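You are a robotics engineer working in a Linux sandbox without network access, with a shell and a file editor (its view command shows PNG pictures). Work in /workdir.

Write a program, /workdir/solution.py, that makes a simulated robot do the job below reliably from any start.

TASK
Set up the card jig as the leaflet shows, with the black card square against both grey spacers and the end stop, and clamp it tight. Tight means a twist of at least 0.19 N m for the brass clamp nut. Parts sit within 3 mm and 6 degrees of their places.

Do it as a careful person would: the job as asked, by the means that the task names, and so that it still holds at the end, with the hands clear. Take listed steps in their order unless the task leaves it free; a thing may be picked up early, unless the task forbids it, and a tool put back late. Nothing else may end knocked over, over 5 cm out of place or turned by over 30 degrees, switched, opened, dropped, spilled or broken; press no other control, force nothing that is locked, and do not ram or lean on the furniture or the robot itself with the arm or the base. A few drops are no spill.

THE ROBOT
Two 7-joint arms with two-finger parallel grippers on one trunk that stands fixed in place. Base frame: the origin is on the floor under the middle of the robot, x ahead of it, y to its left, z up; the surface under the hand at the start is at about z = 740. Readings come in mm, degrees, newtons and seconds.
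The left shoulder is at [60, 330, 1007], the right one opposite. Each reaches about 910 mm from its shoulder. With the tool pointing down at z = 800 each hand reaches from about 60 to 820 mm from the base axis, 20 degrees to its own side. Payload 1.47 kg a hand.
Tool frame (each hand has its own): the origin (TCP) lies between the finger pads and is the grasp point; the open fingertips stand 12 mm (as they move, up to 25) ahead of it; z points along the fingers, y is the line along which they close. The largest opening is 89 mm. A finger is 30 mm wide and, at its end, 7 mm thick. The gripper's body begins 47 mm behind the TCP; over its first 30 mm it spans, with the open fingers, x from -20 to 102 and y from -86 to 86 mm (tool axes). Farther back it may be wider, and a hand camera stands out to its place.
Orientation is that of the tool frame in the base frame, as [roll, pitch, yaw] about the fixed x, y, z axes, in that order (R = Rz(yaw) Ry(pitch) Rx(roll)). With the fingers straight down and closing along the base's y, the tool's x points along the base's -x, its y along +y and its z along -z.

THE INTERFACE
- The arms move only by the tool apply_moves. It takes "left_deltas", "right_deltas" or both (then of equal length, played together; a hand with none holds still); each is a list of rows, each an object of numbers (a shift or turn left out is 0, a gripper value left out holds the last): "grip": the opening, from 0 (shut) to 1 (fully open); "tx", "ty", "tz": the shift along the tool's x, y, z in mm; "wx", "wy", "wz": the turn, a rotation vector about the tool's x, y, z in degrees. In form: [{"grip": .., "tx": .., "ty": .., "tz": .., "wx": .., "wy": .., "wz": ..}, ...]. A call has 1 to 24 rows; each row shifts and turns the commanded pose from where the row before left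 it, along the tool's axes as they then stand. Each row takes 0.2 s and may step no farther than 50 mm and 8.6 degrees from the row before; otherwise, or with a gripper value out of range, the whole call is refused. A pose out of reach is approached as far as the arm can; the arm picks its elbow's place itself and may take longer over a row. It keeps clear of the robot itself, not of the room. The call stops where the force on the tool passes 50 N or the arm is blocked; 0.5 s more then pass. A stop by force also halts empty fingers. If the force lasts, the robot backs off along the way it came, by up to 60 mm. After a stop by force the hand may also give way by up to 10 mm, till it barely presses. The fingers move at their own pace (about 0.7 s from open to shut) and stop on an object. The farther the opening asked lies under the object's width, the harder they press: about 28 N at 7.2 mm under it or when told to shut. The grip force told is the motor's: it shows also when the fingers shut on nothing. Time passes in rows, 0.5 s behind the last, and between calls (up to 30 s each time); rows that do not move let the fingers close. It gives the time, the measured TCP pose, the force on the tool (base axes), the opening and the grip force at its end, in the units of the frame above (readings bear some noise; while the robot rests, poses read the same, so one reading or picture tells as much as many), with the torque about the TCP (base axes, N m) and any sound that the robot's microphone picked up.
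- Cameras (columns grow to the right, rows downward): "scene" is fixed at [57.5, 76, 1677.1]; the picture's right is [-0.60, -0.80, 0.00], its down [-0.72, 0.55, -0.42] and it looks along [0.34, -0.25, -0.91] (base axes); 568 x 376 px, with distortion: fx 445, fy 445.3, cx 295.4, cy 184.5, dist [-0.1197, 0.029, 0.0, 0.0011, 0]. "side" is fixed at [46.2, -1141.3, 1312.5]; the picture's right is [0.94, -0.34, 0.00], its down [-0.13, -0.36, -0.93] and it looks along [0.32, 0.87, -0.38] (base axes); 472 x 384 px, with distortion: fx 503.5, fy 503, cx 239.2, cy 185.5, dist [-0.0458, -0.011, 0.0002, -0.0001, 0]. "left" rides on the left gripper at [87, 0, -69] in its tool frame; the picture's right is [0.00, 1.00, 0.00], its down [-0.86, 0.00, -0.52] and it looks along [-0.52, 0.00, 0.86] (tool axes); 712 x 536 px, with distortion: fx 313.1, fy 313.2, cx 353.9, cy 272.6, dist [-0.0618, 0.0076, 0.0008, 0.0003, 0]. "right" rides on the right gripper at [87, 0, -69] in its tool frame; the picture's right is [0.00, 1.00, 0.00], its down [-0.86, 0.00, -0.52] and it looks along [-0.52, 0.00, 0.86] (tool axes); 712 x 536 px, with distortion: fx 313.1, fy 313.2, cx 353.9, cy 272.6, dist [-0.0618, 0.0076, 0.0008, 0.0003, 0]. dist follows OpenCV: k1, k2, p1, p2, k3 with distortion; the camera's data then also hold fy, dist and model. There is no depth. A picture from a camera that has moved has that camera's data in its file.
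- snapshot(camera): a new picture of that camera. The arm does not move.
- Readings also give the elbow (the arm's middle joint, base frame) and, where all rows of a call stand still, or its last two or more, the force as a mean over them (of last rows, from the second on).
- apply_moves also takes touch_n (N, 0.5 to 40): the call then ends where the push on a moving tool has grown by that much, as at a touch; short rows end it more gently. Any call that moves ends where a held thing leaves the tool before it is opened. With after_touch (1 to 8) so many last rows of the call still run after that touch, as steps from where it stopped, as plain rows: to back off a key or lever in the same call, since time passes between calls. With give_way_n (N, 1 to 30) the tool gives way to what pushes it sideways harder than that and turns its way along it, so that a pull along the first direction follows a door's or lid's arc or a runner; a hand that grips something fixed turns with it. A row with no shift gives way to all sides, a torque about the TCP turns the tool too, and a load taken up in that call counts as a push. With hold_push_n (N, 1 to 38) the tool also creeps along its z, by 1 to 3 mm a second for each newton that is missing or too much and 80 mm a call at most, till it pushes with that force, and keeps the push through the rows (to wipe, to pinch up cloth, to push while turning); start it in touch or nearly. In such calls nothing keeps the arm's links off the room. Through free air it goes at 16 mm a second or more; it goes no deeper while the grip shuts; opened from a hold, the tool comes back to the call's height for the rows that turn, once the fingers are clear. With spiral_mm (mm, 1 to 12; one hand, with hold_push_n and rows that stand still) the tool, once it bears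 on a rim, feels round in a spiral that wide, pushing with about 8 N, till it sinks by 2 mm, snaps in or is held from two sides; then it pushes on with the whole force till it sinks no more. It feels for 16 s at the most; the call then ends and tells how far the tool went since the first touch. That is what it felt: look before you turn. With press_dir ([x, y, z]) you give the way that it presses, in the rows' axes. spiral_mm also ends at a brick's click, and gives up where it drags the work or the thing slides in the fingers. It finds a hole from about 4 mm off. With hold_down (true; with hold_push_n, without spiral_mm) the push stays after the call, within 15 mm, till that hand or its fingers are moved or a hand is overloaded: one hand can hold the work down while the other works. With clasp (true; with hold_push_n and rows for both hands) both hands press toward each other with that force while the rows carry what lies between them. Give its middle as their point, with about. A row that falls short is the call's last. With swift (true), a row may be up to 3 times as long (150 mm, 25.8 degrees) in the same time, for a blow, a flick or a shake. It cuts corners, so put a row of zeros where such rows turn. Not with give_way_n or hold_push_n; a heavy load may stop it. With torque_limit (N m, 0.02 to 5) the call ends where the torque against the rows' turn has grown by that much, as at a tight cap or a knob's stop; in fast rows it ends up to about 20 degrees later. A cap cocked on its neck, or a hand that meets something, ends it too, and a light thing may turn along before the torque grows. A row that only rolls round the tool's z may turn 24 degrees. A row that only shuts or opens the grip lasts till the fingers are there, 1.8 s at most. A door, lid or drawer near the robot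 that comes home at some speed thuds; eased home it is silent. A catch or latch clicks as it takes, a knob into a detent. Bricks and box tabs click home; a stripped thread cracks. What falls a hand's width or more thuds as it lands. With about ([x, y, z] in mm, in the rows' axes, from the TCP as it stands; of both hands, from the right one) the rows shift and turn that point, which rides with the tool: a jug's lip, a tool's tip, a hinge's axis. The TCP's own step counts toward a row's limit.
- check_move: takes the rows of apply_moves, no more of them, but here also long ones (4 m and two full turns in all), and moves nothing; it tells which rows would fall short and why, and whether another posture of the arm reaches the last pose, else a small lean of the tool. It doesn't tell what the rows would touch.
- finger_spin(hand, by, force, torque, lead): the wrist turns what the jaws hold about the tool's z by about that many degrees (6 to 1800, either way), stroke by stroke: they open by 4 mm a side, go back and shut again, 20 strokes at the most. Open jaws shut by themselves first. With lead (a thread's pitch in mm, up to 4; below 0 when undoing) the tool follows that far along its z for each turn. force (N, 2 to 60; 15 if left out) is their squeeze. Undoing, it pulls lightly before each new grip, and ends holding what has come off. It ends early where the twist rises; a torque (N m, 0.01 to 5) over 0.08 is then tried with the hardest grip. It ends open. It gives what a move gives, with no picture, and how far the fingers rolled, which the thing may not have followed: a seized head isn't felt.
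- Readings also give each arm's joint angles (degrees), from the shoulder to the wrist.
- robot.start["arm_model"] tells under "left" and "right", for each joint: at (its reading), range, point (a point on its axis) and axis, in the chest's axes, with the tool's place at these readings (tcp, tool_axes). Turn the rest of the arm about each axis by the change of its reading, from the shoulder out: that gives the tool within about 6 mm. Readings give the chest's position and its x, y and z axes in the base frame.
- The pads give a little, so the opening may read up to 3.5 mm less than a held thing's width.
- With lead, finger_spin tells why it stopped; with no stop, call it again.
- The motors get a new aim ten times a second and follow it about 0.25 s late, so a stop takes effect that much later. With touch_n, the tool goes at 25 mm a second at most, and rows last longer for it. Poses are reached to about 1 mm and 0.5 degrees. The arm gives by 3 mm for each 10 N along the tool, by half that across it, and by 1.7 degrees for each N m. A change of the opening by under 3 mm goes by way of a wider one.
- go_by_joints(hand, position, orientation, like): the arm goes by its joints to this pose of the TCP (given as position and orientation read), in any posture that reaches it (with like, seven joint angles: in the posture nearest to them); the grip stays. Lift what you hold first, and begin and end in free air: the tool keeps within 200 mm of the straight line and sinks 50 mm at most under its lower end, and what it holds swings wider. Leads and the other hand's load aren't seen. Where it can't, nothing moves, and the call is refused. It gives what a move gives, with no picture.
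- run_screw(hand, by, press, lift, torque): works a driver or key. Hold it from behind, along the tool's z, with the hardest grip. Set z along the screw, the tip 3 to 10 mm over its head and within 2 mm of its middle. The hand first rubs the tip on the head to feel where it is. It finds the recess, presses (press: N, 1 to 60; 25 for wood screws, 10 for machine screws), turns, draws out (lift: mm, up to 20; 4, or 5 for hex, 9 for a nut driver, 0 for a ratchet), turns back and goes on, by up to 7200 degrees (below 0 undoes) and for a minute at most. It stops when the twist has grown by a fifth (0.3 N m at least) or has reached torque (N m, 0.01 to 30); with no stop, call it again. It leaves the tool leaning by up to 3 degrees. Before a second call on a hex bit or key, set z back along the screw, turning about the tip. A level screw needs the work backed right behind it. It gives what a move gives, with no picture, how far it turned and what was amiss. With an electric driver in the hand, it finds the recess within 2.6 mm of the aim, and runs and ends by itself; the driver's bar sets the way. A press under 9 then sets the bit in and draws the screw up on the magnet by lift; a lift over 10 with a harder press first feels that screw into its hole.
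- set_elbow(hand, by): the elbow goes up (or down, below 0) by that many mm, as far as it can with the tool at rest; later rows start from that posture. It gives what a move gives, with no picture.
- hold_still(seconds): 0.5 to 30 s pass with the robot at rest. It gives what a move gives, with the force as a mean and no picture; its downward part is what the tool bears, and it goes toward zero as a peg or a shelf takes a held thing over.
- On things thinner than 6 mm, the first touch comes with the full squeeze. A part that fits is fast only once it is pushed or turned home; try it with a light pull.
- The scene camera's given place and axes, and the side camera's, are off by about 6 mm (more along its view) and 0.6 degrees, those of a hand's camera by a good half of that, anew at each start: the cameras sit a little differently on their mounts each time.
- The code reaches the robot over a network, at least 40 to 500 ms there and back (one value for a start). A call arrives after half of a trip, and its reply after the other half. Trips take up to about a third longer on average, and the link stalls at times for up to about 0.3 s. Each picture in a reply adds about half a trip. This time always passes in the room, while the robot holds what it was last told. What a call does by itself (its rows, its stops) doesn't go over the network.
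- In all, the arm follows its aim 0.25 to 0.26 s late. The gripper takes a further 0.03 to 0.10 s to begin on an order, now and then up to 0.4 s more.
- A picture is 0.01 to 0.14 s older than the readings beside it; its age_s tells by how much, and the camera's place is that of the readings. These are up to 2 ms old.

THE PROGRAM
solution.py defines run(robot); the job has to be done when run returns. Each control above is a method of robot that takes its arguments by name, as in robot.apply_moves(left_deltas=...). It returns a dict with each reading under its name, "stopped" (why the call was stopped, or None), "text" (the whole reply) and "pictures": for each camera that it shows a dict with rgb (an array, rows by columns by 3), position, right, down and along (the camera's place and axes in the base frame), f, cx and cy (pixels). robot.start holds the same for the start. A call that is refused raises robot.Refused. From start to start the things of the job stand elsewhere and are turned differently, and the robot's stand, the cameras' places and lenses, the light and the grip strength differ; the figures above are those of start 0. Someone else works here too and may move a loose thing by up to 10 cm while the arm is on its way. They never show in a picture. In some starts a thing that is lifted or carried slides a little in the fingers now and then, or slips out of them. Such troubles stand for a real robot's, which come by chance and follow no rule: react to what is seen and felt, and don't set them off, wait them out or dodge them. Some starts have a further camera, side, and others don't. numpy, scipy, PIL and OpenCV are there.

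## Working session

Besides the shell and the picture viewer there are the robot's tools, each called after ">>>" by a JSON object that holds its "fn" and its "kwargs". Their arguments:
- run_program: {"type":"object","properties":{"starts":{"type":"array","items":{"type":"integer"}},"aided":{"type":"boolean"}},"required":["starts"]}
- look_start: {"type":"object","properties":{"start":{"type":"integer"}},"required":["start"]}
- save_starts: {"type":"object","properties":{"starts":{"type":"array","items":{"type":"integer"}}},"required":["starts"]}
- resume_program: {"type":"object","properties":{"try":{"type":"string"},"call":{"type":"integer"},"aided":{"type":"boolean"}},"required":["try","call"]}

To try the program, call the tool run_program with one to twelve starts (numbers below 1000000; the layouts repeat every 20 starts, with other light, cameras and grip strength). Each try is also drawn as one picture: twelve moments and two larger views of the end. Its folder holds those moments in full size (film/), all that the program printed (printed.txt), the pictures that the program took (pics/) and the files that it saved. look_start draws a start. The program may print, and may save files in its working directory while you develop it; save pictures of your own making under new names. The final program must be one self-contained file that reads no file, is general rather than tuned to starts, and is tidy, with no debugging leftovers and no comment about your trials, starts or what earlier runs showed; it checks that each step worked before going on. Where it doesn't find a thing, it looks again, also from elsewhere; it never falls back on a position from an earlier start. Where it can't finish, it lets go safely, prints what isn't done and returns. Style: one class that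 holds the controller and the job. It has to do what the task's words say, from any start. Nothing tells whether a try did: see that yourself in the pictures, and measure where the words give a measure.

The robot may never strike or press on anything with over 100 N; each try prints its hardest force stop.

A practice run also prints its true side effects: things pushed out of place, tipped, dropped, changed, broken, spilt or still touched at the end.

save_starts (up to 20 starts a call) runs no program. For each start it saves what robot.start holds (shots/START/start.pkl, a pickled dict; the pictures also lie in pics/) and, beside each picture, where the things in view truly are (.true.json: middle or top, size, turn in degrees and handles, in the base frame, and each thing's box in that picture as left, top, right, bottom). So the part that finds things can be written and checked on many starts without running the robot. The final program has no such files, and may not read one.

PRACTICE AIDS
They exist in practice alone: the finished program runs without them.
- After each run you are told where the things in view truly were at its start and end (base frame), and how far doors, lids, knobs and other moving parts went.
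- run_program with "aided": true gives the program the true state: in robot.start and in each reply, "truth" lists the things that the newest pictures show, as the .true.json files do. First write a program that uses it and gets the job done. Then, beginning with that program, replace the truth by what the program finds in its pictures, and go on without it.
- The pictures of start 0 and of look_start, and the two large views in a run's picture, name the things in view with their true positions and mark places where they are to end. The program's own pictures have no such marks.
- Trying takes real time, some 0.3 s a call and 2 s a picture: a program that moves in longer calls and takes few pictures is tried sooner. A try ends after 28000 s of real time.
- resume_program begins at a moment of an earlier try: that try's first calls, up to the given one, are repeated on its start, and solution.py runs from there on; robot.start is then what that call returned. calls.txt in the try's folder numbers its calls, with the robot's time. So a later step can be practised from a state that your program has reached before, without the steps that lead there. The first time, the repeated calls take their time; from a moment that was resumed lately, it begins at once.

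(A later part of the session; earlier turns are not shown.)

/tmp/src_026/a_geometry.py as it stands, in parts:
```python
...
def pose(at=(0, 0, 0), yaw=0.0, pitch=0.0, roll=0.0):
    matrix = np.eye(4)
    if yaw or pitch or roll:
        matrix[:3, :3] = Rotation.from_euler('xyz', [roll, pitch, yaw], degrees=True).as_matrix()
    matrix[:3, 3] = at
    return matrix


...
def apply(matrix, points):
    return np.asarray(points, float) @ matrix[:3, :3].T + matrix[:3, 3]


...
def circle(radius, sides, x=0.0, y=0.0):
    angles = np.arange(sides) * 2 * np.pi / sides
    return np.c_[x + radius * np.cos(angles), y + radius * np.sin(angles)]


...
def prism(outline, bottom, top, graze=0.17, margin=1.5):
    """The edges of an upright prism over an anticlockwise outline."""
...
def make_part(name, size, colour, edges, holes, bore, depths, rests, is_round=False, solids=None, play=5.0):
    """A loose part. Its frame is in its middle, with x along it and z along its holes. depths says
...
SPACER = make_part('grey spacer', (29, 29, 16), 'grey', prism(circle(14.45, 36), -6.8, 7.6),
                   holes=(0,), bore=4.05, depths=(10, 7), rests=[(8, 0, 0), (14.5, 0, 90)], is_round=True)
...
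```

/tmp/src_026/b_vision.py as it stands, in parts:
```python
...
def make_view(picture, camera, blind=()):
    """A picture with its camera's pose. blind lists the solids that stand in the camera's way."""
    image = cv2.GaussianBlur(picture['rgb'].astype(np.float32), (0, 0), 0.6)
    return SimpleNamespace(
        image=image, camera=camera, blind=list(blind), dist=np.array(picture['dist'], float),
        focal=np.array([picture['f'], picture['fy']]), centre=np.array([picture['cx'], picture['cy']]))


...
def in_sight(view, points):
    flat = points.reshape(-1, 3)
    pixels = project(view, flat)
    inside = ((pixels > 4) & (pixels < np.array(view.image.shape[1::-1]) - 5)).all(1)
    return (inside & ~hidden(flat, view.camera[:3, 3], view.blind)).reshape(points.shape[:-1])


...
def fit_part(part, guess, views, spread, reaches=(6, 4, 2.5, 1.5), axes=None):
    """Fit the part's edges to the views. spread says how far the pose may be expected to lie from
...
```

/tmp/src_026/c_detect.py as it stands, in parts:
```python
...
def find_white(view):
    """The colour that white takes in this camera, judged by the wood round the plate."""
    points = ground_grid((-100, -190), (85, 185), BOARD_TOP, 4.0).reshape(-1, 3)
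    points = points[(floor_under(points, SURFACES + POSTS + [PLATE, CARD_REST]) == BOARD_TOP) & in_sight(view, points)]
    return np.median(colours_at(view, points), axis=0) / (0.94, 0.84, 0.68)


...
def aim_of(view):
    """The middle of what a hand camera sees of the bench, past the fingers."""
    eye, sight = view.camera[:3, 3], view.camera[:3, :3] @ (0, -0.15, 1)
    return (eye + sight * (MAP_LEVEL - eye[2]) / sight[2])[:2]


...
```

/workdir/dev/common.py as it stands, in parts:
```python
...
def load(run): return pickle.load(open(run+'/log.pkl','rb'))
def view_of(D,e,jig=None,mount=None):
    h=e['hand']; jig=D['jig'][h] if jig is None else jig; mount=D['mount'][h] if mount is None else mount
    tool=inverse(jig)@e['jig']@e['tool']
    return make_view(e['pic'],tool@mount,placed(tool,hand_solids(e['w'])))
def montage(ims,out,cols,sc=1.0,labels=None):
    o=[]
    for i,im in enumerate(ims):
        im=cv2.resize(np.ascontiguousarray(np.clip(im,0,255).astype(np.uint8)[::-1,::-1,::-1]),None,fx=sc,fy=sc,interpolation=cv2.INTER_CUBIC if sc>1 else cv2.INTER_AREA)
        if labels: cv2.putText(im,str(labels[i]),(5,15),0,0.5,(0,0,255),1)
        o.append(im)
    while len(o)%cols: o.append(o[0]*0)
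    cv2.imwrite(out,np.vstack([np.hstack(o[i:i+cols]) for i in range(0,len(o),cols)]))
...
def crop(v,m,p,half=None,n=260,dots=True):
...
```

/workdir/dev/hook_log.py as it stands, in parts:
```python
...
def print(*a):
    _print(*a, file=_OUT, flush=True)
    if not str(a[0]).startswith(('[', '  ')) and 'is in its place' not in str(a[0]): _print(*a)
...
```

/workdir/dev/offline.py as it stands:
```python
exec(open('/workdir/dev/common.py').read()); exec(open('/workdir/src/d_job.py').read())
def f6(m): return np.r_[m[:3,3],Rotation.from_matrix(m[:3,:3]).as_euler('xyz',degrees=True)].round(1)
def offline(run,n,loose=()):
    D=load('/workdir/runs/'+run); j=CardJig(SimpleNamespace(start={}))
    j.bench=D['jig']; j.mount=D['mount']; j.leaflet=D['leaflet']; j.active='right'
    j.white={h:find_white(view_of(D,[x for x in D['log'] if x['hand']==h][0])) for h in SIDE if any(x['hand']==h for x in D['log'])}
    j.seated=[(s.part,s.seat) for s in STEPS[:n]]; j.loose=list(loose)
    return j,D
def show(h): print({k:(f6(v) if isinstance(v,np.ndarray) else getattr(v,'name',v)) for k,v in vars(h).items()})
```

```bash
cd /workdir && awk '/riser block is in/{f=1} /end stop \[/{f=0} f' runs/026_start149/log.txt | grep -v "fit measure\|   plate\|call " | sed 's/  */ /g' | cut -c1-220 | head -50; echo; awk '/riser block is in/{f=1} /end stop \[/{f=0} f' runs/026_start142/log.txt | grep -v "fit measure\|   plate\|call " | sed 's/  */ /g' | cut -c1-200 | head -70
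```

```text
The riser block is in its place.
[164 c62] < scan -> ([140.1 230.2 -11.1 -0. 0. 0.1]) pic 15 ((k card, [ 40.3 145.6 -0.1]), (spacer, [140.1 230.2 -11.1]), (ss nut, [-104.3 -8.3 -5.8]), ( clamp, [ -42.8 -144.7 -8.3]), (d stop, [-104.5 -167.4 -1.4]))
[171 c65] < scan -> ([130.3 179.9 -19.6 -1.4 -5.6 5.2], [140.5 229.8 -10. -0. 0. -1.2]) pic 16 ((spacer, [130.3 179.9 -19.6]), (spacer, [140.5 229.8 -10. ]), (k card, [ 40.3 145.6 -0.1]), (ss nut, [-104.3 -8.3 -5.8]), ( 
[171 c65] < inspect grey spacer [128. 179.9 -11.4 -0. 0. -0.5] -> None
[179 c68] < scan -> () pic 17 ((k card, [ 40.4 145.4 -1.3]), (ss nut, [-104.3 -8.3 -5.8]), ( clamp, [ -42.8 -144.7 -8.3]), (d stop, [-104.5 -167.4 -1.4]))
[192 c71] < scan -> ([128.2 179.7 -11.7 -0. 0. -0.3], [ 142.5 227.8 -12.5 19.6 -5.2 -132.7]) pic 18 ((k card, [ 40.8 144.1 -1.9]), (spacer, [128.2 179.7 -11.7]), (spacer, [142.5 227.8 -12.5]), (ss nut, [-104.3 -8.3 -5.8]
[204 c74] < scan -> ([140.3 230.2 -11.4 -0. 0. 0.1], [127.7 179.8 -9.9 0. 0. -0.3]) pic 19 ((k card, [ 40.3 145.6 -0.2]), (spacer, [140.3 230.2 -11.4]), (spacer, [127.7 179.8 -9.9]), (ss nut, [-104.3 -8.3 -5.8]), ( clamp
[213 c77] < scan -> ([129. 178.7 -14. -12.1 -2.7 0.5]) pic 20 ((spacer, [129. 178.7 -14. ]), (k card, [ 40.3 145.6 -0.2]), (ss nut, [-104.3 -8.3 -5.8]), ( clamp, [ -42.8 -144.7 -8.3]), (d stop, [-104.5 -167.4 -1.4]))
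[213 c77] < inspect grey spacer [128.2 179.7 -11.7 -0. 0. -0.3] -> None
[223 c80] < scan -> () pic 21 ((k card, [ 40.2 145.4 -1.1]), (ss nut, [-104.3 -8.3 -5.8]), ( clamp, [ -42.8 -144.7 -8.3]), (d stop, [-104.5 -167.4 -1.4]))
[241 c85] < scan -> ([138.9 229.1 -10.6 0.3 -0.3 -52.4], [127.5 179.9 -11.7 -0. 0. -0.2]) pic 22 ((k card, [ 40.5 146.3 -1.3]), ( clamp, [ -42.7 -145.2 -8.9]), (d stop, [-103.8 -165.8 0.4]), (spacer, [138.9 229.1 -10.6])
[265 c89] < scan -> ([140.4 229.9 -11.2 -0. 0. -0.1]) pic 23 ((k card, [ 40.6 145.7 -0.3]), (spacer, [140.4 229.9 -11.2]), ( clamp, [ -42.7 -145.2 -8.9]), (d stop, [-103.8 -165.8 0.4]), (ss nut, [-106.5 -8.5 -9.8]))
[274 c92] < scan -> ([128.7 178.8 -12.9 8. 7.7 140.1], [140.2 230.1 -9.8 -0. 0. -0.4]) pic 24 ((spacer, [128.7 178.8 -12.9]), (spacer, [140.2 230.1 -9.8]), (k card, [ 40.6 145.7 -0.3]), ( clamp, [ -42.7 -145.2 -8.9]), (d
[274 c92] < inspect grey spacer [127.5 179.9 -11.7 -0. 0. -0.2] -> None
[284 c95] < scan -> ([127.6 181.9 -16.6 5.8 5.9 -2.1]) pic 25 ((k card, [ 40. 145.5 -1.2]), (spacer, [127.6 181.9 -16.6]), ( clamp, [ -42.7 -145.2 -8.9]), (d stop, [-103.8 -165.8 0.4]), (ss nut, [-106.5 -8.5 -9.8]))
[295 c98] < scan -> ([140.3 230. -11.6 -0.1 0. -0. ]) pic 26 ((k card, [ 40.3 145.3 -0. ]), (spacer, [140.3 230. -11.6]), ( clamp, [ -42.7 -145.2 -8.9]), (d stop, [-103.8 -165.8 0.4]), (ss nut, [-106.5 -8.5 -9.8]))
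[303 c101] < scan -> ([128.6 178.5 -12.7 11.6 4.2 165. ]) pic 27 ((spacer, [128.6 178.5 -12.7]), (k card, [ 40.3 145.3 -0. ]), ( clamp, [ -42.7 -145.2 -8.9]), (d stop, [-103.8 -165.8 0.4]), (ss nut, [-106.5 -8.5 -9.8]))
[303 c101] < inspect grey spacer [127.6 181.9 -16.6 5.8 5.9 -2.1] -> ([128.8 178.7 -13.1 9.3 4.9 165.5], (view, view))
[303 c101] < is_seated step grey spacer [128.8 178.7 -13.1 9.3 4.9 165.5] -> False
[303 c101] < plan [128.8 178.7 -13.1 9.3 4.9 165.5] seating -> {part=grey spacer hand=left room=7 held=[ 10.5 0. 22.7 180. 0. -60. ] across=29.00 cost=6.93 pinch=False target=[ 25.5 49.3 8. 0. 0. -60. ]}
[325 c106] fit take grey spacer [127.9 180.1 -12.1 0. -0. 165. ] 0.88 moved [ 0.1 -0. 0. 0. 0. -0.1] pic 28
[331 c110] < take -> True held [ 10.3 0. 22.8 179.9 0. -60. ] w 28.90
[340 c114] < measure_hold -> True [ 10.2 -0.1 22.9 -179.7 -0.2 -60. ] pic 29
[346 c116] < push_on_pins -> True [ 25.4 48.8 7.9 0.2 0.1 -60.2]
[349 c118] < let_go -> [ 25.4 48.8 7.9 0.2 0.1 -60.2]
[349 c119] fit place grey spacer [ 25. 48.4 8.4 0.2 0.2 -60.2] 0.84 moved [ 0.1 -0.5 0.4 0. 0.1 -0. ] pic 30
[349 c119] < is_seated step grey spacer [ 25. 48.4 8.4 0.2 0.2 -60.2] -> True
The grey spacer is in its place.
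[353 c122] < scan -> ([ 142.9 228.1 -13.1 18.5 -2.6 -117.2]) pic 31 ((k card, [ 40.2 144.3 -1.5]), (spacer, [142.9 228.1 -13.1]), ( clamp, [ -42.7 -145.2 -8.9]), (d stop, [-103.8 -165.8 0.4]), (ss nut, [-106.5 -8.5 -9.8]
[363 c125] < scan -> ([140.2 229.9 -9.7 -0. 0. 0.1]) pic 32 ((spacer, [140.2 229.9 -9.7]), (k card, [ 40.2 144.3 -1.5]), ( clamp, [ -42.7 -145.2 -8.9]), (d stop, [-103.8 -165.8 0.4]), (ss nut, [-106.5 -8.5 -9.8]))
[370 c128] < scan -> () pic 33 ((k card, [ 40.2 144.3 -1.5]), ( clamp, [ -42.7 -145.2 -8.9]), (d stop, [-103.8 -165.8 0.4]), (ss nut, [-106.5 -8.5 -9.8]))
[370 c128] < inspect grey spacer [ 142.9 228.1 -13.1 18.5 -2.6 -117.2] -> ([140.8 230.3 -12. -0. 0. -0.3], (view, view))
[370 c128] < is_seated step grey spacer [140.8 230.3 -12. -0. 0. -0.3] -> False
[370 c128] < plan [140.8 230.3 -12. -0. 0. -0.3] seating -> {part=grey spacer hand=left room=7 held=[ -3.5 0. 22.7 180. 0. 180. ] across=29.00 cost=1.75 pinch=False target=[-30.5 49.3 8. 0. 0. -75. ]}
[377 c130] fit take grey spacer [140.4 230.1 -12.1 -0. 0. -0.2] 0.82 moved [-0.2 -0.1 0. -0. 0. -0. ] pic 34
[383 c133] < take -> True held [ -3.8 0. 22.9 -180. 0.2 -180. ] w 28.00
[393 c137] < measure_hold -> True [ -3.7 -0.1 22.4 -180. 0.7 -180. ] pic 35
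[400 c140] < push_on_pins -> True [-30.2 49. 8.4 0.2 -0.1 -74.8]
[403 c142] < let_go -> [-30.2 49. 8.4 0.2 -0.1 -74.8]
[403 c143] fit place grey spacer [-30. 49.3 9.1 0.1 -0.2 -74.7] 0.77 moved [-0.2 0.3 1.1 -0.1 -0.2 0. ] pic 36
[403 c143] < is_seated step grey spacer [-30. 49.3 9.1 0.1 -0.2 -74.7] -> True
The grey spacer is in its place.
[419 c150] < scan -> ([ -99.6 -168.7 -2.1 28.2 -1.6 -95.7]) pic 37 (( clamp, [ -42. -144.4 -8. ]), (d stop, [ -99.6 -168.7 -2.1]), (ss nut, [-104.4 -7. -6.4]), (k card, [ 40.2 144.3 -1.5]))
[433 c153] < scan -> ([-104.6 -167.6 -2.2 0. -0. 84.7]) pic 38 (( clamp, [ -42.5 -144.2 -7.5]), (d stop, [-104.6 -167.6 -2.2]), (ss nut, [-104.5 -6.9 -6. ]), (k card, [ 40.2 144.3 -1.5]))

The riser block is in its place.
[156 c63] < scan -> ([127.1 327.8 -11.5 0. -0. -0. ]) pic 15 ((spacer, [127.1 327.8 -11.5]), (k card, [ 41.6 144.8 0.5]), (d stop, [ 3.6 -149.4 -1.7]), (ss nut, [ -91.4 -161.8 -5.6]), ( clamp, [ 118.4
[165 c66] < scan -> ([139.3 236.9 -14.6 -6.2 -2.4 2.3], [127.2 328.5 -12.3 0. 0. 0.9]) pic 16 ((spacer, [139.3 236.9 -14.6]), (spacer, [127.2 328.5 -12.3]), (k card, [ 41.6 144.8 0.5]), (d stop, [ 3.6
[165 c66] < inspect grey spacer [138. 237.7 -10.9 0. -0. 0.2] -> ([138.3 237.2 -12. -0. 0. 0.3], (view, view))
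[165 c66] < is_seated step grey spacer [138.3 237.2 -12. -0. 0. 0.3] -> False
[165 c66] < plan [138.3 237.2 -12. -0. 0. 0.3] seating -> {part=grey spacer hand=left room=7 held=[ 3.5 0. 22.7 180. 0. 180. ] across=29.00 cost=1.75 pinch=False target=[25.5 49.3 8. 0. 0. 75. ]}
[176 c68] fit take grey spacer [138.3 237.2 -12. -0. -0. -0.5] 0.00 moved [0. 0. 0. 0. 0. 0.] pic 17
[176 c68] < take -> False held [ 3.5 0. 22.7 180. 0. 180. ] w 42.70
[179 c71] < scan -> ([133.2 163.5 -14.2 6.4 -8.9 -37.7], [127.4 328.3 -11.7 0. -0. 0.1]) pic 18 ((spacer, [133.2 163.5 -14.2]), (spacer, [127.4 328.3 -11.7]), (k card, [ 41.6 144.8 0.5]), (d stop, [ 3
[186 c74] < scan -> ([131.1 163.8 -12.7 0. -0. -0.5], [127.2 328.5 -11.8 0. -0. 0.7]) pic 19 ((spacer, [131.1 163.8 -12.7]), (spacer, [127.2 328.5 -11.8]), (k card, [ 41.6 144.8 0.5]), (d stop, [ 3.6 
[186 c74] < inspect grey spacer [138.3 237.2 -12. -0. 0. 0.3] -> None
[193 c77] < scan -> ([131.4 161.8 -16.1 -8.8 4.5 1.9], [126.9 328.3 -12.2 0. 0. 0.4]) pic 20 ((k card, [ 45.6 132.3 -0.8]), (spacer, [131.4 161.8 -16.1]), (spacer, [126.9 328.3 -12.2]), (d stop, [ 3.6
[205 c80] < scan -> () pic 21 ((k card, [ 45.6 133.4 -0.1]), (spacer, [126.9 328.3 -12.2]), (d stop, [ 3.6 -149.4 -1.7]), (ss nut, [ -91.4 -161.8 -5.6]), ( clamp, [ 118.4 -136.4 -16.8]))
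[213 c83] < scan -> ([132. 163.3 -14.5 -4.1 -2.4 1.4]) pic 22 ((spacer, [132. 163.3 -14.5]), (k card, [ 45.6 133.4 -0.1]), (spacer, [126.9 328.3 -12.2]), (d stop, [ 3.6 -149.4 -1.7]), (ss nut, [ -91.4
[213 c83] < inspect grey spacer [131.4 161.8 -16.1 -8.8 4.5 1.9] -> ([131.2 163.6 -12. -0. -0. 1.9], (view, view))
[213 c83] < is_seated step grey spacer [131.2 163.6 -12. -0. -0. 1.9] -> False
[213 c83] < plan [131.2 163.6 -12. -0. -0. 1.9] seating -> {part=grey spacer hand=left room=7 held=[ 3.5 0. 22.7 180. 0. 180. ] across=29.00 cost=1.75 pinch=False target=[25.5 49.3 8. 0. 0. 75. ]}
[221 c85] fit take grey spacer [131.2 164.2 -12. 0. -0. 2.4] 0.71 moved [-0. 0.2 0. 0. -0. -0. ] pic 23
[227 c89] < take -> True held [ 3.4 0. 23.1 180. 0.2 179.9] w 28.90
[232 c92] < measure_hold -> True [ 3.6 0.1 22.3 -180. 0.6 179.9] pic 24
[241 c99] < push_on_pins -> True [26. 48.7 8.6 -0.2 -0. 75.2]
[244 c101] < let_go -> [26. 48.7 8.6 -0.2 -0. 75.2]
[244 c102] fit place grey spacer [25.8 48.8 8.3 -0.1 -0.2 75.2] 0.77 moved [ 0.1 0.1 0.3 0.1 -0.1 -0. ] pic 25
[244 c102] < is_seated step grey spacer [25.8 48.8 8.3 -0.1 -0.2 75.2] -> True
The grey spacer is in its place.
[249 c105] < scan -> () pic 26 ((k card, [ 45.6 133.4 -0.1]), (d stop, [ 3.6 -149.4 -1.7]), (ss nut, [ -91.4 -161.8 -5.6]), ( clamp, [ 118.4 -136.4 -16.8]))
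[256 c108] < scan -> ([128.9 327.6 -15.2 -2.6 -2.1 2.1]) pic 27 ((spacer, [128.9 327.6 -15.2]), (k card, [ 45.6 133.4 -0.1]), (d stop, [ 3.6 -149.4 -1.7]), (ss nut, [ -91.4 -161.8 -5.6]), ( clamp, [ 1
[256 c108] < inspect grey spacer [126.9 328.3 -12.2 0. 0. 0.4] -> None
[263 c111] < scan -> () pic 28 ((k card, [ 45.6 133.4 -0.1]), (d stop, [ 3.6 -149.4 -1.7]), (ss nut, [ -91.4 -161.8 -5.6]), ( clamp, [ 118.4 -136.4 -16.8]))
[273 c114] < scan -> () pic 29 ((k card, [ 45.6 133.4 -0.1]), (d stop, [ 3.6 -149.4 -1.7]), (ss nut, [ -91.4 -161.8 -5.6]), ( clamp, [ 118.4 -136.4 -16.8]))
[287 c119] < scan -> () pic 30 ((k card, [ 46.5 135.9 -4.1]), (d stop, [ 3.7 -149.6 -2. ]), (ss nut, [ -91.3 -162.1 -5.7]), ( clamp, [ 118.4 -136.4 -16.8]))
[300 c122] < scan -> () pic 31 (( clamp, [ 117.2 -135.4 -16.1]), (d stop, [ 3.3 -149.4 -1.7]), (ss nut, [ -91.6 -161.5 -4.7]), (k card, [ 46.5 135.9 -4.1]))
[320 c127] < scan -> ([-26.1 360. 2.8 93. 0.2 -90.2]) pic 32 ((k card, [ 46.5 133.7 -2.2]), (spacer, [-26.1 360. 2.8]), ( clamp, [ 117.2 -135.4 -16.1]), (d stop, [ 3.3 -149.4 -1.7]), (ss nut, [ -91.6 
[333 c130] < scan -> ([128. 328.7 -11.8 0. 0. 0.2]) pic 33 ((spacer, [128. 328.7 -11.8]), (k card, [ 46.5 133.7 -2.2]), ( clamp, [ 117.2 -135.4 -16.1]), (d stop, [ 3.3 -149.4 -1.7]), (ss nut, [ -91.6 
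[340 c133] < scan -> () pic 34 ((spacer, [128. 328.7 -11.8]), (k card, [ 46.5 133.7 -2.2]), ( clamp, [ 117.2 -135.4 -16.1]), (d stop, [ 3.3 -149.4 -1.7]), (ss nut, [ -91.6 -161.5 -4.7]))
[340 c133] < inspect grey spacer [-26.1 360. 2.8 93. 0.2 -90.2] -> None
[352 c138] < scan -> ([127.9 328.7 -12.3 0. 0. -0.2]) pic 35 ((spacer, [127.9 328.7 -12.3]), (k card, [ 46.5 133.7 -2.2]), ( clamp, [ 117.2 -135.4 -16.1]), (d stop, [ 3.3 -149.4 -1.7]), (ss nut, [ -91
[372 c143] < scan -> () pic 36 ((k card, [ 46.5 133.7 -2.2]), ( clamp, [ 117.2 -135.4 -16.1]), (d stop, [ 3.3 -149.4 -1.7]), (ss nut, [ -91.6 -161.5 -4.7]))
[378 c146] < scan -> ([129.1 327.8 -15.5 -2.1 -4. -1.5]) pic 37 ((spacer, [129.1 327.8 -15.5]), (k card, [ 46.5 133.7 -2.2]), ( clamp, [ 117.2 -135.4 -16.1]), (d stop, [ 3.3 -149.4 -1.7]), (ss nut, [ 
[378 c146] < inspect grey spacer [127.9 328.7 -12.3 0. 0. -0.2] -> None
[388 c149] < scan -> () pic 38 ((k card, [ 46.5 133.7 -2.2]), ( clamp, [ 117.2 -135.4 -16.1]), (d stop, [ 3.3 -149.4 -1.7]), (ss nut, [ -91.6 -161.5 -4.7]))
[402 c154] < scan -> () pic 39 (( clamp, [ 116.7 -135. -15.3]), (d stop, [ 3.3 -149.5 -2.7]), (ss nut, [ -91.7 -161.7 -5.7]), (k card, [ 46.5 133.7 -2.2]))
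[418 c158] < scan -> () pic 40 ((k card, [ 45.2 133.6 -2. ]), ( clamp, [ 116.7 -135. -15.3]), (d stop, [ 3.3 -149.5 -2.7]), (ss nut, [ -91.7 -161.7 -5.7]))
[431 c161] < scan -> ([ 129.7 326.6 -12.7 15.5 -6.7 -103.3]) pic 41 ((spacer, [129.7 326.6 -12.7]), (k card, [ 45.2 133.6 -2. ]), ( clamp, [ 116.7 -135. -15.3]), (d stop, [ 3.3 -149.5 -2.7]), (ss nut,
[449 c166] < scan -> ([127.4 329.4 -13.8 2.4 2.5 -0.5]) pic 42 ((spacer, [127.4 329.4 -13.8]), (k card, [ 45.2 133.6 -2. ]), ( clamp, [ 116.7 -135. -15.3]), (d stop, [ 3.3 -149.5 -2.7]), (ss nut, [ -9
[456 c169] < scan -> ([129.7 327.4 -13.8 9.7 -8.5 -69.8]) pic 43 ((spacer, [129.7 327.4 -13.8]), (k card, [ 45.2 133.6 -2. ]), ( clamp, [ 116.7 -135. -15.3]), (d stop, [ 3.3 -149.5 -2.7]), (ss nut, [ 
[456 c169] < inspect grey spacer [ 129.7 326.6 -12.7 15.5 -6.7 -103.3] -> None
[464 c172] < scan -> () pic 44 ((k card, [ 45.2 133.6 -2. ]), ( clamp, [ 116.7 -135. -15.3]), (d stop, [ 3.3 -149.5 -2.7]), (ss nut, [ -91.7 -161.7 -5.7]))
[474 c175] < scan -> ([128. 328.5 -12.4 1.7 -0.3 -0.4]) pic 45 ((spacer, [128. 328.5 -12.4]), (k card, [ 45.2 133.6 -2. ]), ( clamp, [ 116.7 -135. -15.3]), (d stop, [ 3.3 -149.5 -2.7]), (ss nut, [ -91
[484 c178] < scan -> () pic 46 ((k card, [ 45.2 133.6 -2. ]), ( clamp, [ 116.7 -135. -15.3]), (d stop, [ 3.3 -149.5 -2.7]), (ss nut, [ -91.7 -161.7 -5.7]))
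[490 c181] < scan -> ([129.1 327.8 -15.1 -3.5 -4.7 0.4]) pic 47 ((spacer, [129.1 327.8 -15.1]), (k card, [ 45.2 133.6 -2. ]), ( clamp, [ 116.7 -135. -15.3]), (d stop, [ 3.3 -149.5 -2.7]), (ss nut, [ -
[490 c181] < inspect grey spacer [128. 328.5 -12.4 1.7 -0.3 -0.4] -> ([128.9 327.7 -13.4 -4.7 -5.3 -0.4], (view, view))
[490 c181] < is_seated step grey spacer [128.9 327.7 -13.4 -4.7 -5.3 -0.4] -> False
[490 c181] < plan [128.9 327.7 -13.4 -4.7 -5.3 -0.4] seating -> {part=grey spacer hand=left room=7 held=[ 3.5 0. 22.7 180. -0. 135. ] across=29.00 cost=5.18 pinch=False target=[-30.5 49.3 8. 0. 0. 135
[515 c186] fit take grey spacer [128. 328.2 -12.1 0. 0. 1.3] 0.94 moved [ 0. 0.1 0. 0. 0. -0.1] pic 48
[521 c189] < take -> True held [ 3.1 0. 22.8 -180. -0. 134.8] w 28.30
[531 c194] < measure_hold -> True [ 2.6 0.2 23.1 180. 0. 134.8] pic 49
[536 c197] < push_on_pins -> True [-30.6 48.9 7.5 -0. -0. 135.3]
[540 c199] < let_go -> [-30.6 48.9 7.5 -0. -0. 135.3]
[540 c200] fit place grey spacer [-30.7 48.3 7.9 -0.1 -0.2 135.4] 0.79 moved [-0.3 0.5 -0.1 -0. -0.1 0.1] pic 50
[540 c200] < is_seated step grey spacer [-30.7 48.3 7.9 -0.1 -0.2 135.4] -> True
The grey spacer is in its place.
[548 c206] < scan -> ([ 3.6 -149.6 -1.9 -0. -0. 106.7]) pic 51 (( clamp, [ 117.5 -135.6 -15.8]), (d stop, [ 3.6 -149.6 -1.9]), (ss nut, [ -91.2 -161.6 -5.1]), (k card, [ 45.2 133.6 -2. ]))
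[561 c209] < scan -> ([ 3.4 -149.7 -1.9 -0. -0. 106.8]) pic 52 (( clamp, [ 117.2 -135.4 -15.9]), (d stop, [ 3.4 -149.7 -1.9]), (ss nut, [ -91.4 -161.7 -4.3]), (k card, [ 45.2 133.6 -2. ]))
```

```bash
cd /workdir && cat > dev/t53.py <<'E'
exec(open('/workdir/dev/offline.py').read())
ims=[];labs=[]
for run,idx,c in (('026_start149',(15,16,19,20),(127.9,180.1,-12)),('026_start142',(26,27,36,37),(128,328.2,-12))):
    D=load('/workdir/runs/'+run)
    for dots in (False,True):
      for i in idx:
        e=D['log'][i]; v=view_of(D,e); m,s=fit_part(SPACER,pose(c),[v],(1,1,.2,.05,.05,1))
        if dots: print(run,i,f6(m),s)
        ims.append(crop(v,m,SPACER,half=30,n=330,dots=dots)); labs.append(i)
montage(ims,'/workdir/dev/o.png',4,1.0,labs)
E
python dev/t53.py
```

```text
026_start149 15 [127.8 180.7 -12.   -0.    0.   -0. ] 0.5779089
026_start149 16 [128.5 179.8 -12.   -0.    0.    0. ] 0.53100336
026_start149 19 [128.1 180.3 -12.   -0.    0.   -0. ] 0.63708293
026_start149 20 [128.1 179.8 -12.   -0.    0.   -0. ] 0.4955443
026_start142 26 [127.5 328.6 -12.    0.    0.   -0. ] 0.67560714
026_start142 27 [128.1 327.6 -12.    0.    0.   -0. ] 0.6352017
026_start142 36 [127.2 328.5 -12.    0.   -0.    0. ] 0.63168705
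026_start142 37 [128.  327.7 -12.   -0.    0.   -0. ] 0.60410434
```

View /workdir/dev/o.png

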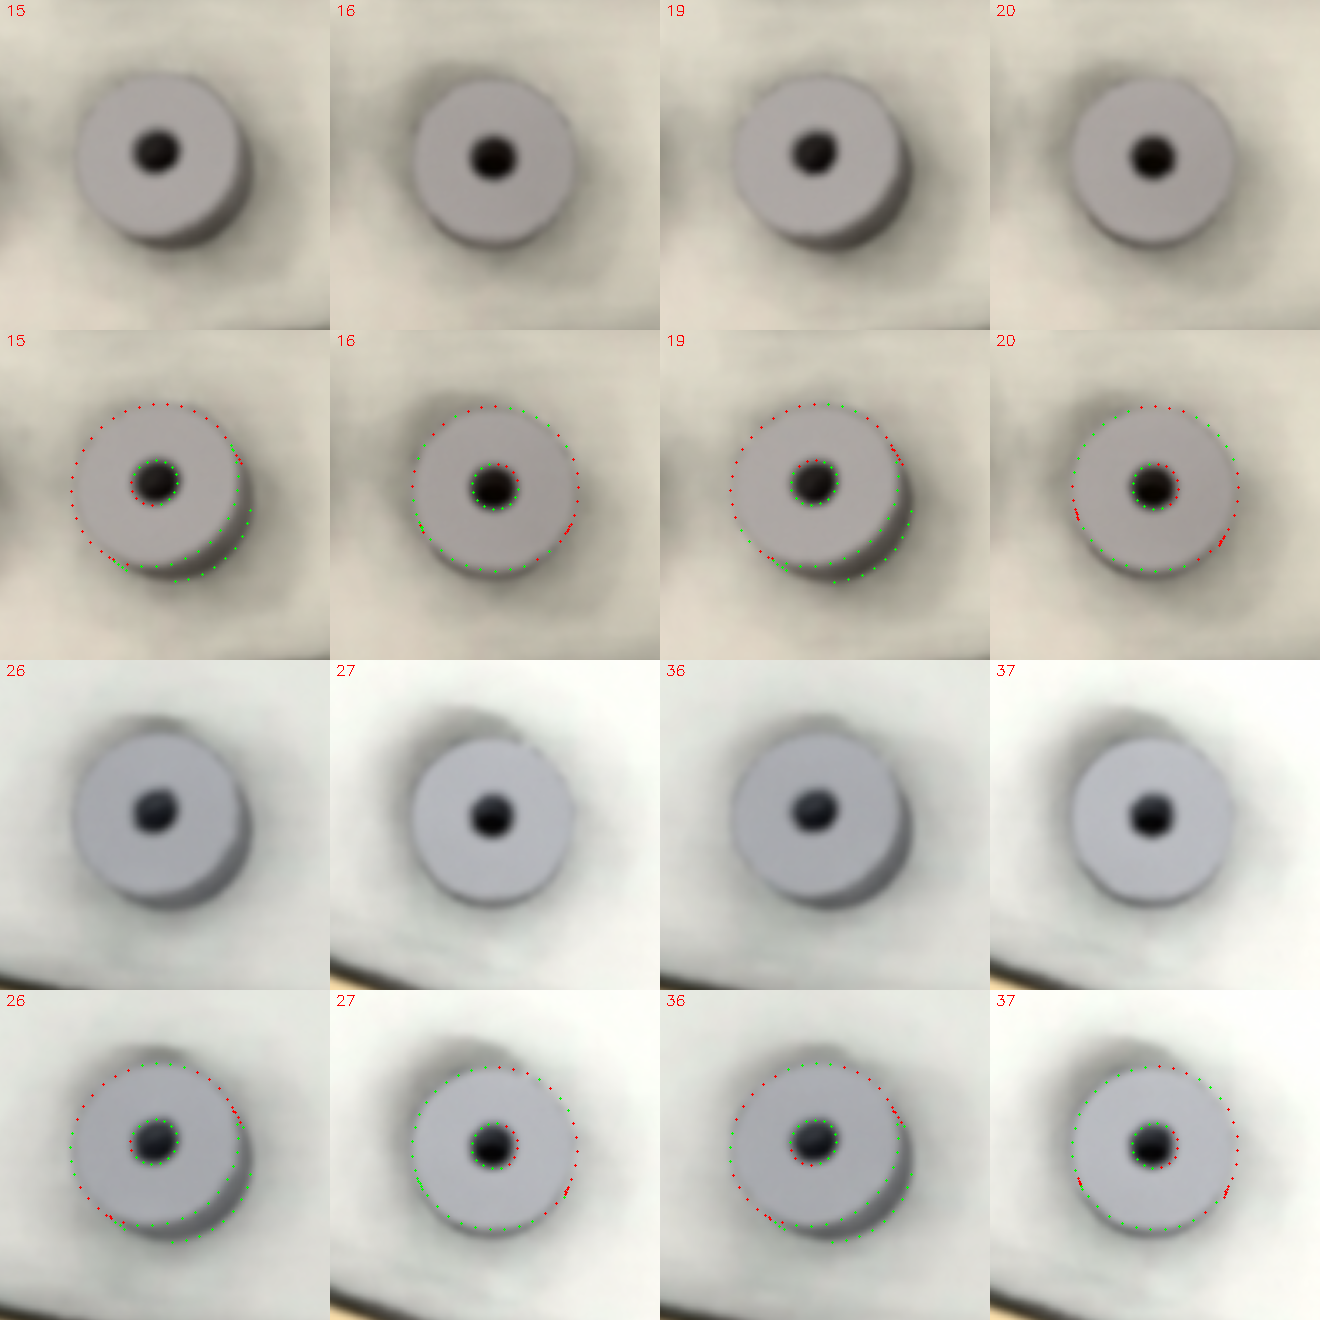

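```bash
cd /workdir && cat > dev/t54.py <<'E'
exec(open('/workdir/dev/offline.py').read())
out=[]
for r in sorted(glob.glob('/workdir/runs/02[0346]_*'))+sorted(glob.glob('/workdir/runs/019_*')):
    D=load(r); whites={}; n=0
    for i,e in enumerate(D['log']):
        h=e['hand']
        if h not in whites: whites[h]=find_white(view_of(D,e))
        if e['nseated'] not in (1,2) or e['load'] or e['by'][0] not in('look_at','take'): continue
        v=view_of(D,e)
        for t in e['truth'] or []:
            if t['name']!='grey spacer' or t['tilt']>3: continue
            c=apply(inverse(D['jig'][h]),t['centre'])
            if c[2]>0 or norm(c[:2]-aim_of(v))>0.9*v.camera[2,3]-35 or not in_sight(v,c+np.c_[circle(15,8),np.zeros(8)]).all(): continue
            if n<7: out.append((r[-12:],i,e['by'][:2],e['pic'],v.camera,v.blind,whites[h],c)); n+=1
pickle.dump(out,open('/tmp/spacers.pkl','wb')); print(len(out))
E
python dev/t54.py; cat > dev/t55.py <<'E'
exec(open('/workdir/dev/offline.py').read())
data=pickle.load(open('/tmp/spacers.pkl','rb'))[::3]
views=[(make_view(d[3],d[4],d[5]),d[7]) for d in data]; del data
def trial(r,b,top,bot):
    p=make_part('s',(29,29,16),'grey',prism(circle(r,36),bot,top),holes=(0,),bore=b,depths=(10,7),rests=[(8,0,0)],is_round=True)
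    s=[];z=[]
    for v,c in views:
        m,x=fit_part(p,pose((*c[:2],-12 if c[2]<-8 else -4)),[v],(2,2,.2,.05,.05,1)); s.append(x)
        z.append(fit_part(p,m,[v],(2,2,3,.05,.05,1))[0][2,3]-m[2,3])
    print(r,b,top,bot,np.round([np.mean(s),*np.percentile(s,[0,10,50]),np.mean(z),np.std(z)],3),flush=True)
for a in [(14.45,4.05,7.6,-6.8),(14.45,3.8,7.6,-6.8),(14.45,3.55,7.6,-6.8),(14.3,3.8,7.6,-6.8),(14.15,3.8,7.6,-6.8),(14.3,3.8,8,-7.4)]: trial(*a)
E
timeout 500 python dev/t55.py
```

```text
376
14.45 4.05 7.6 -6.8 [0.81 0.46 0.68 0.82 0.23 1.51]
14.45 3.8 7.6 -6.8 [0.82 0.42 0.69 0.84 0.28 1.38]
14.45 3.55 7.6 -6.8 [0.8  0.44 0.67 0.81 0.42 1.44]
14.3 3.8 7.6 -6.8 [0.81 0.49 0.69 0.82 1.13 1.4 ]
14.15 3.8 7.6 -6.8 [0.76 0.51 0.67 0.76 1.85 1.51]
14.3 3.8 8 -7.4 [0.82 0.47 0.7  0.83 0.7  1.4 ]
```

```bash
cd /workdir; ls; wc -l src/*; cat dev/build.sh
```

```text
__pycache__
dev
pics
runs
shots
solution.py
src
start0
  398 src/a_geometry.py
  224 src/b_vision.py
  236 src/c_detect.py
  790 src/d_job.py
 1648 total
#!/bin/sh
cd /workdir; cat src/*.py > solution.py; for h in "$@"; do cat dev/hook_$h.py >> solution.py; done; python -m py_compile solution.py
```

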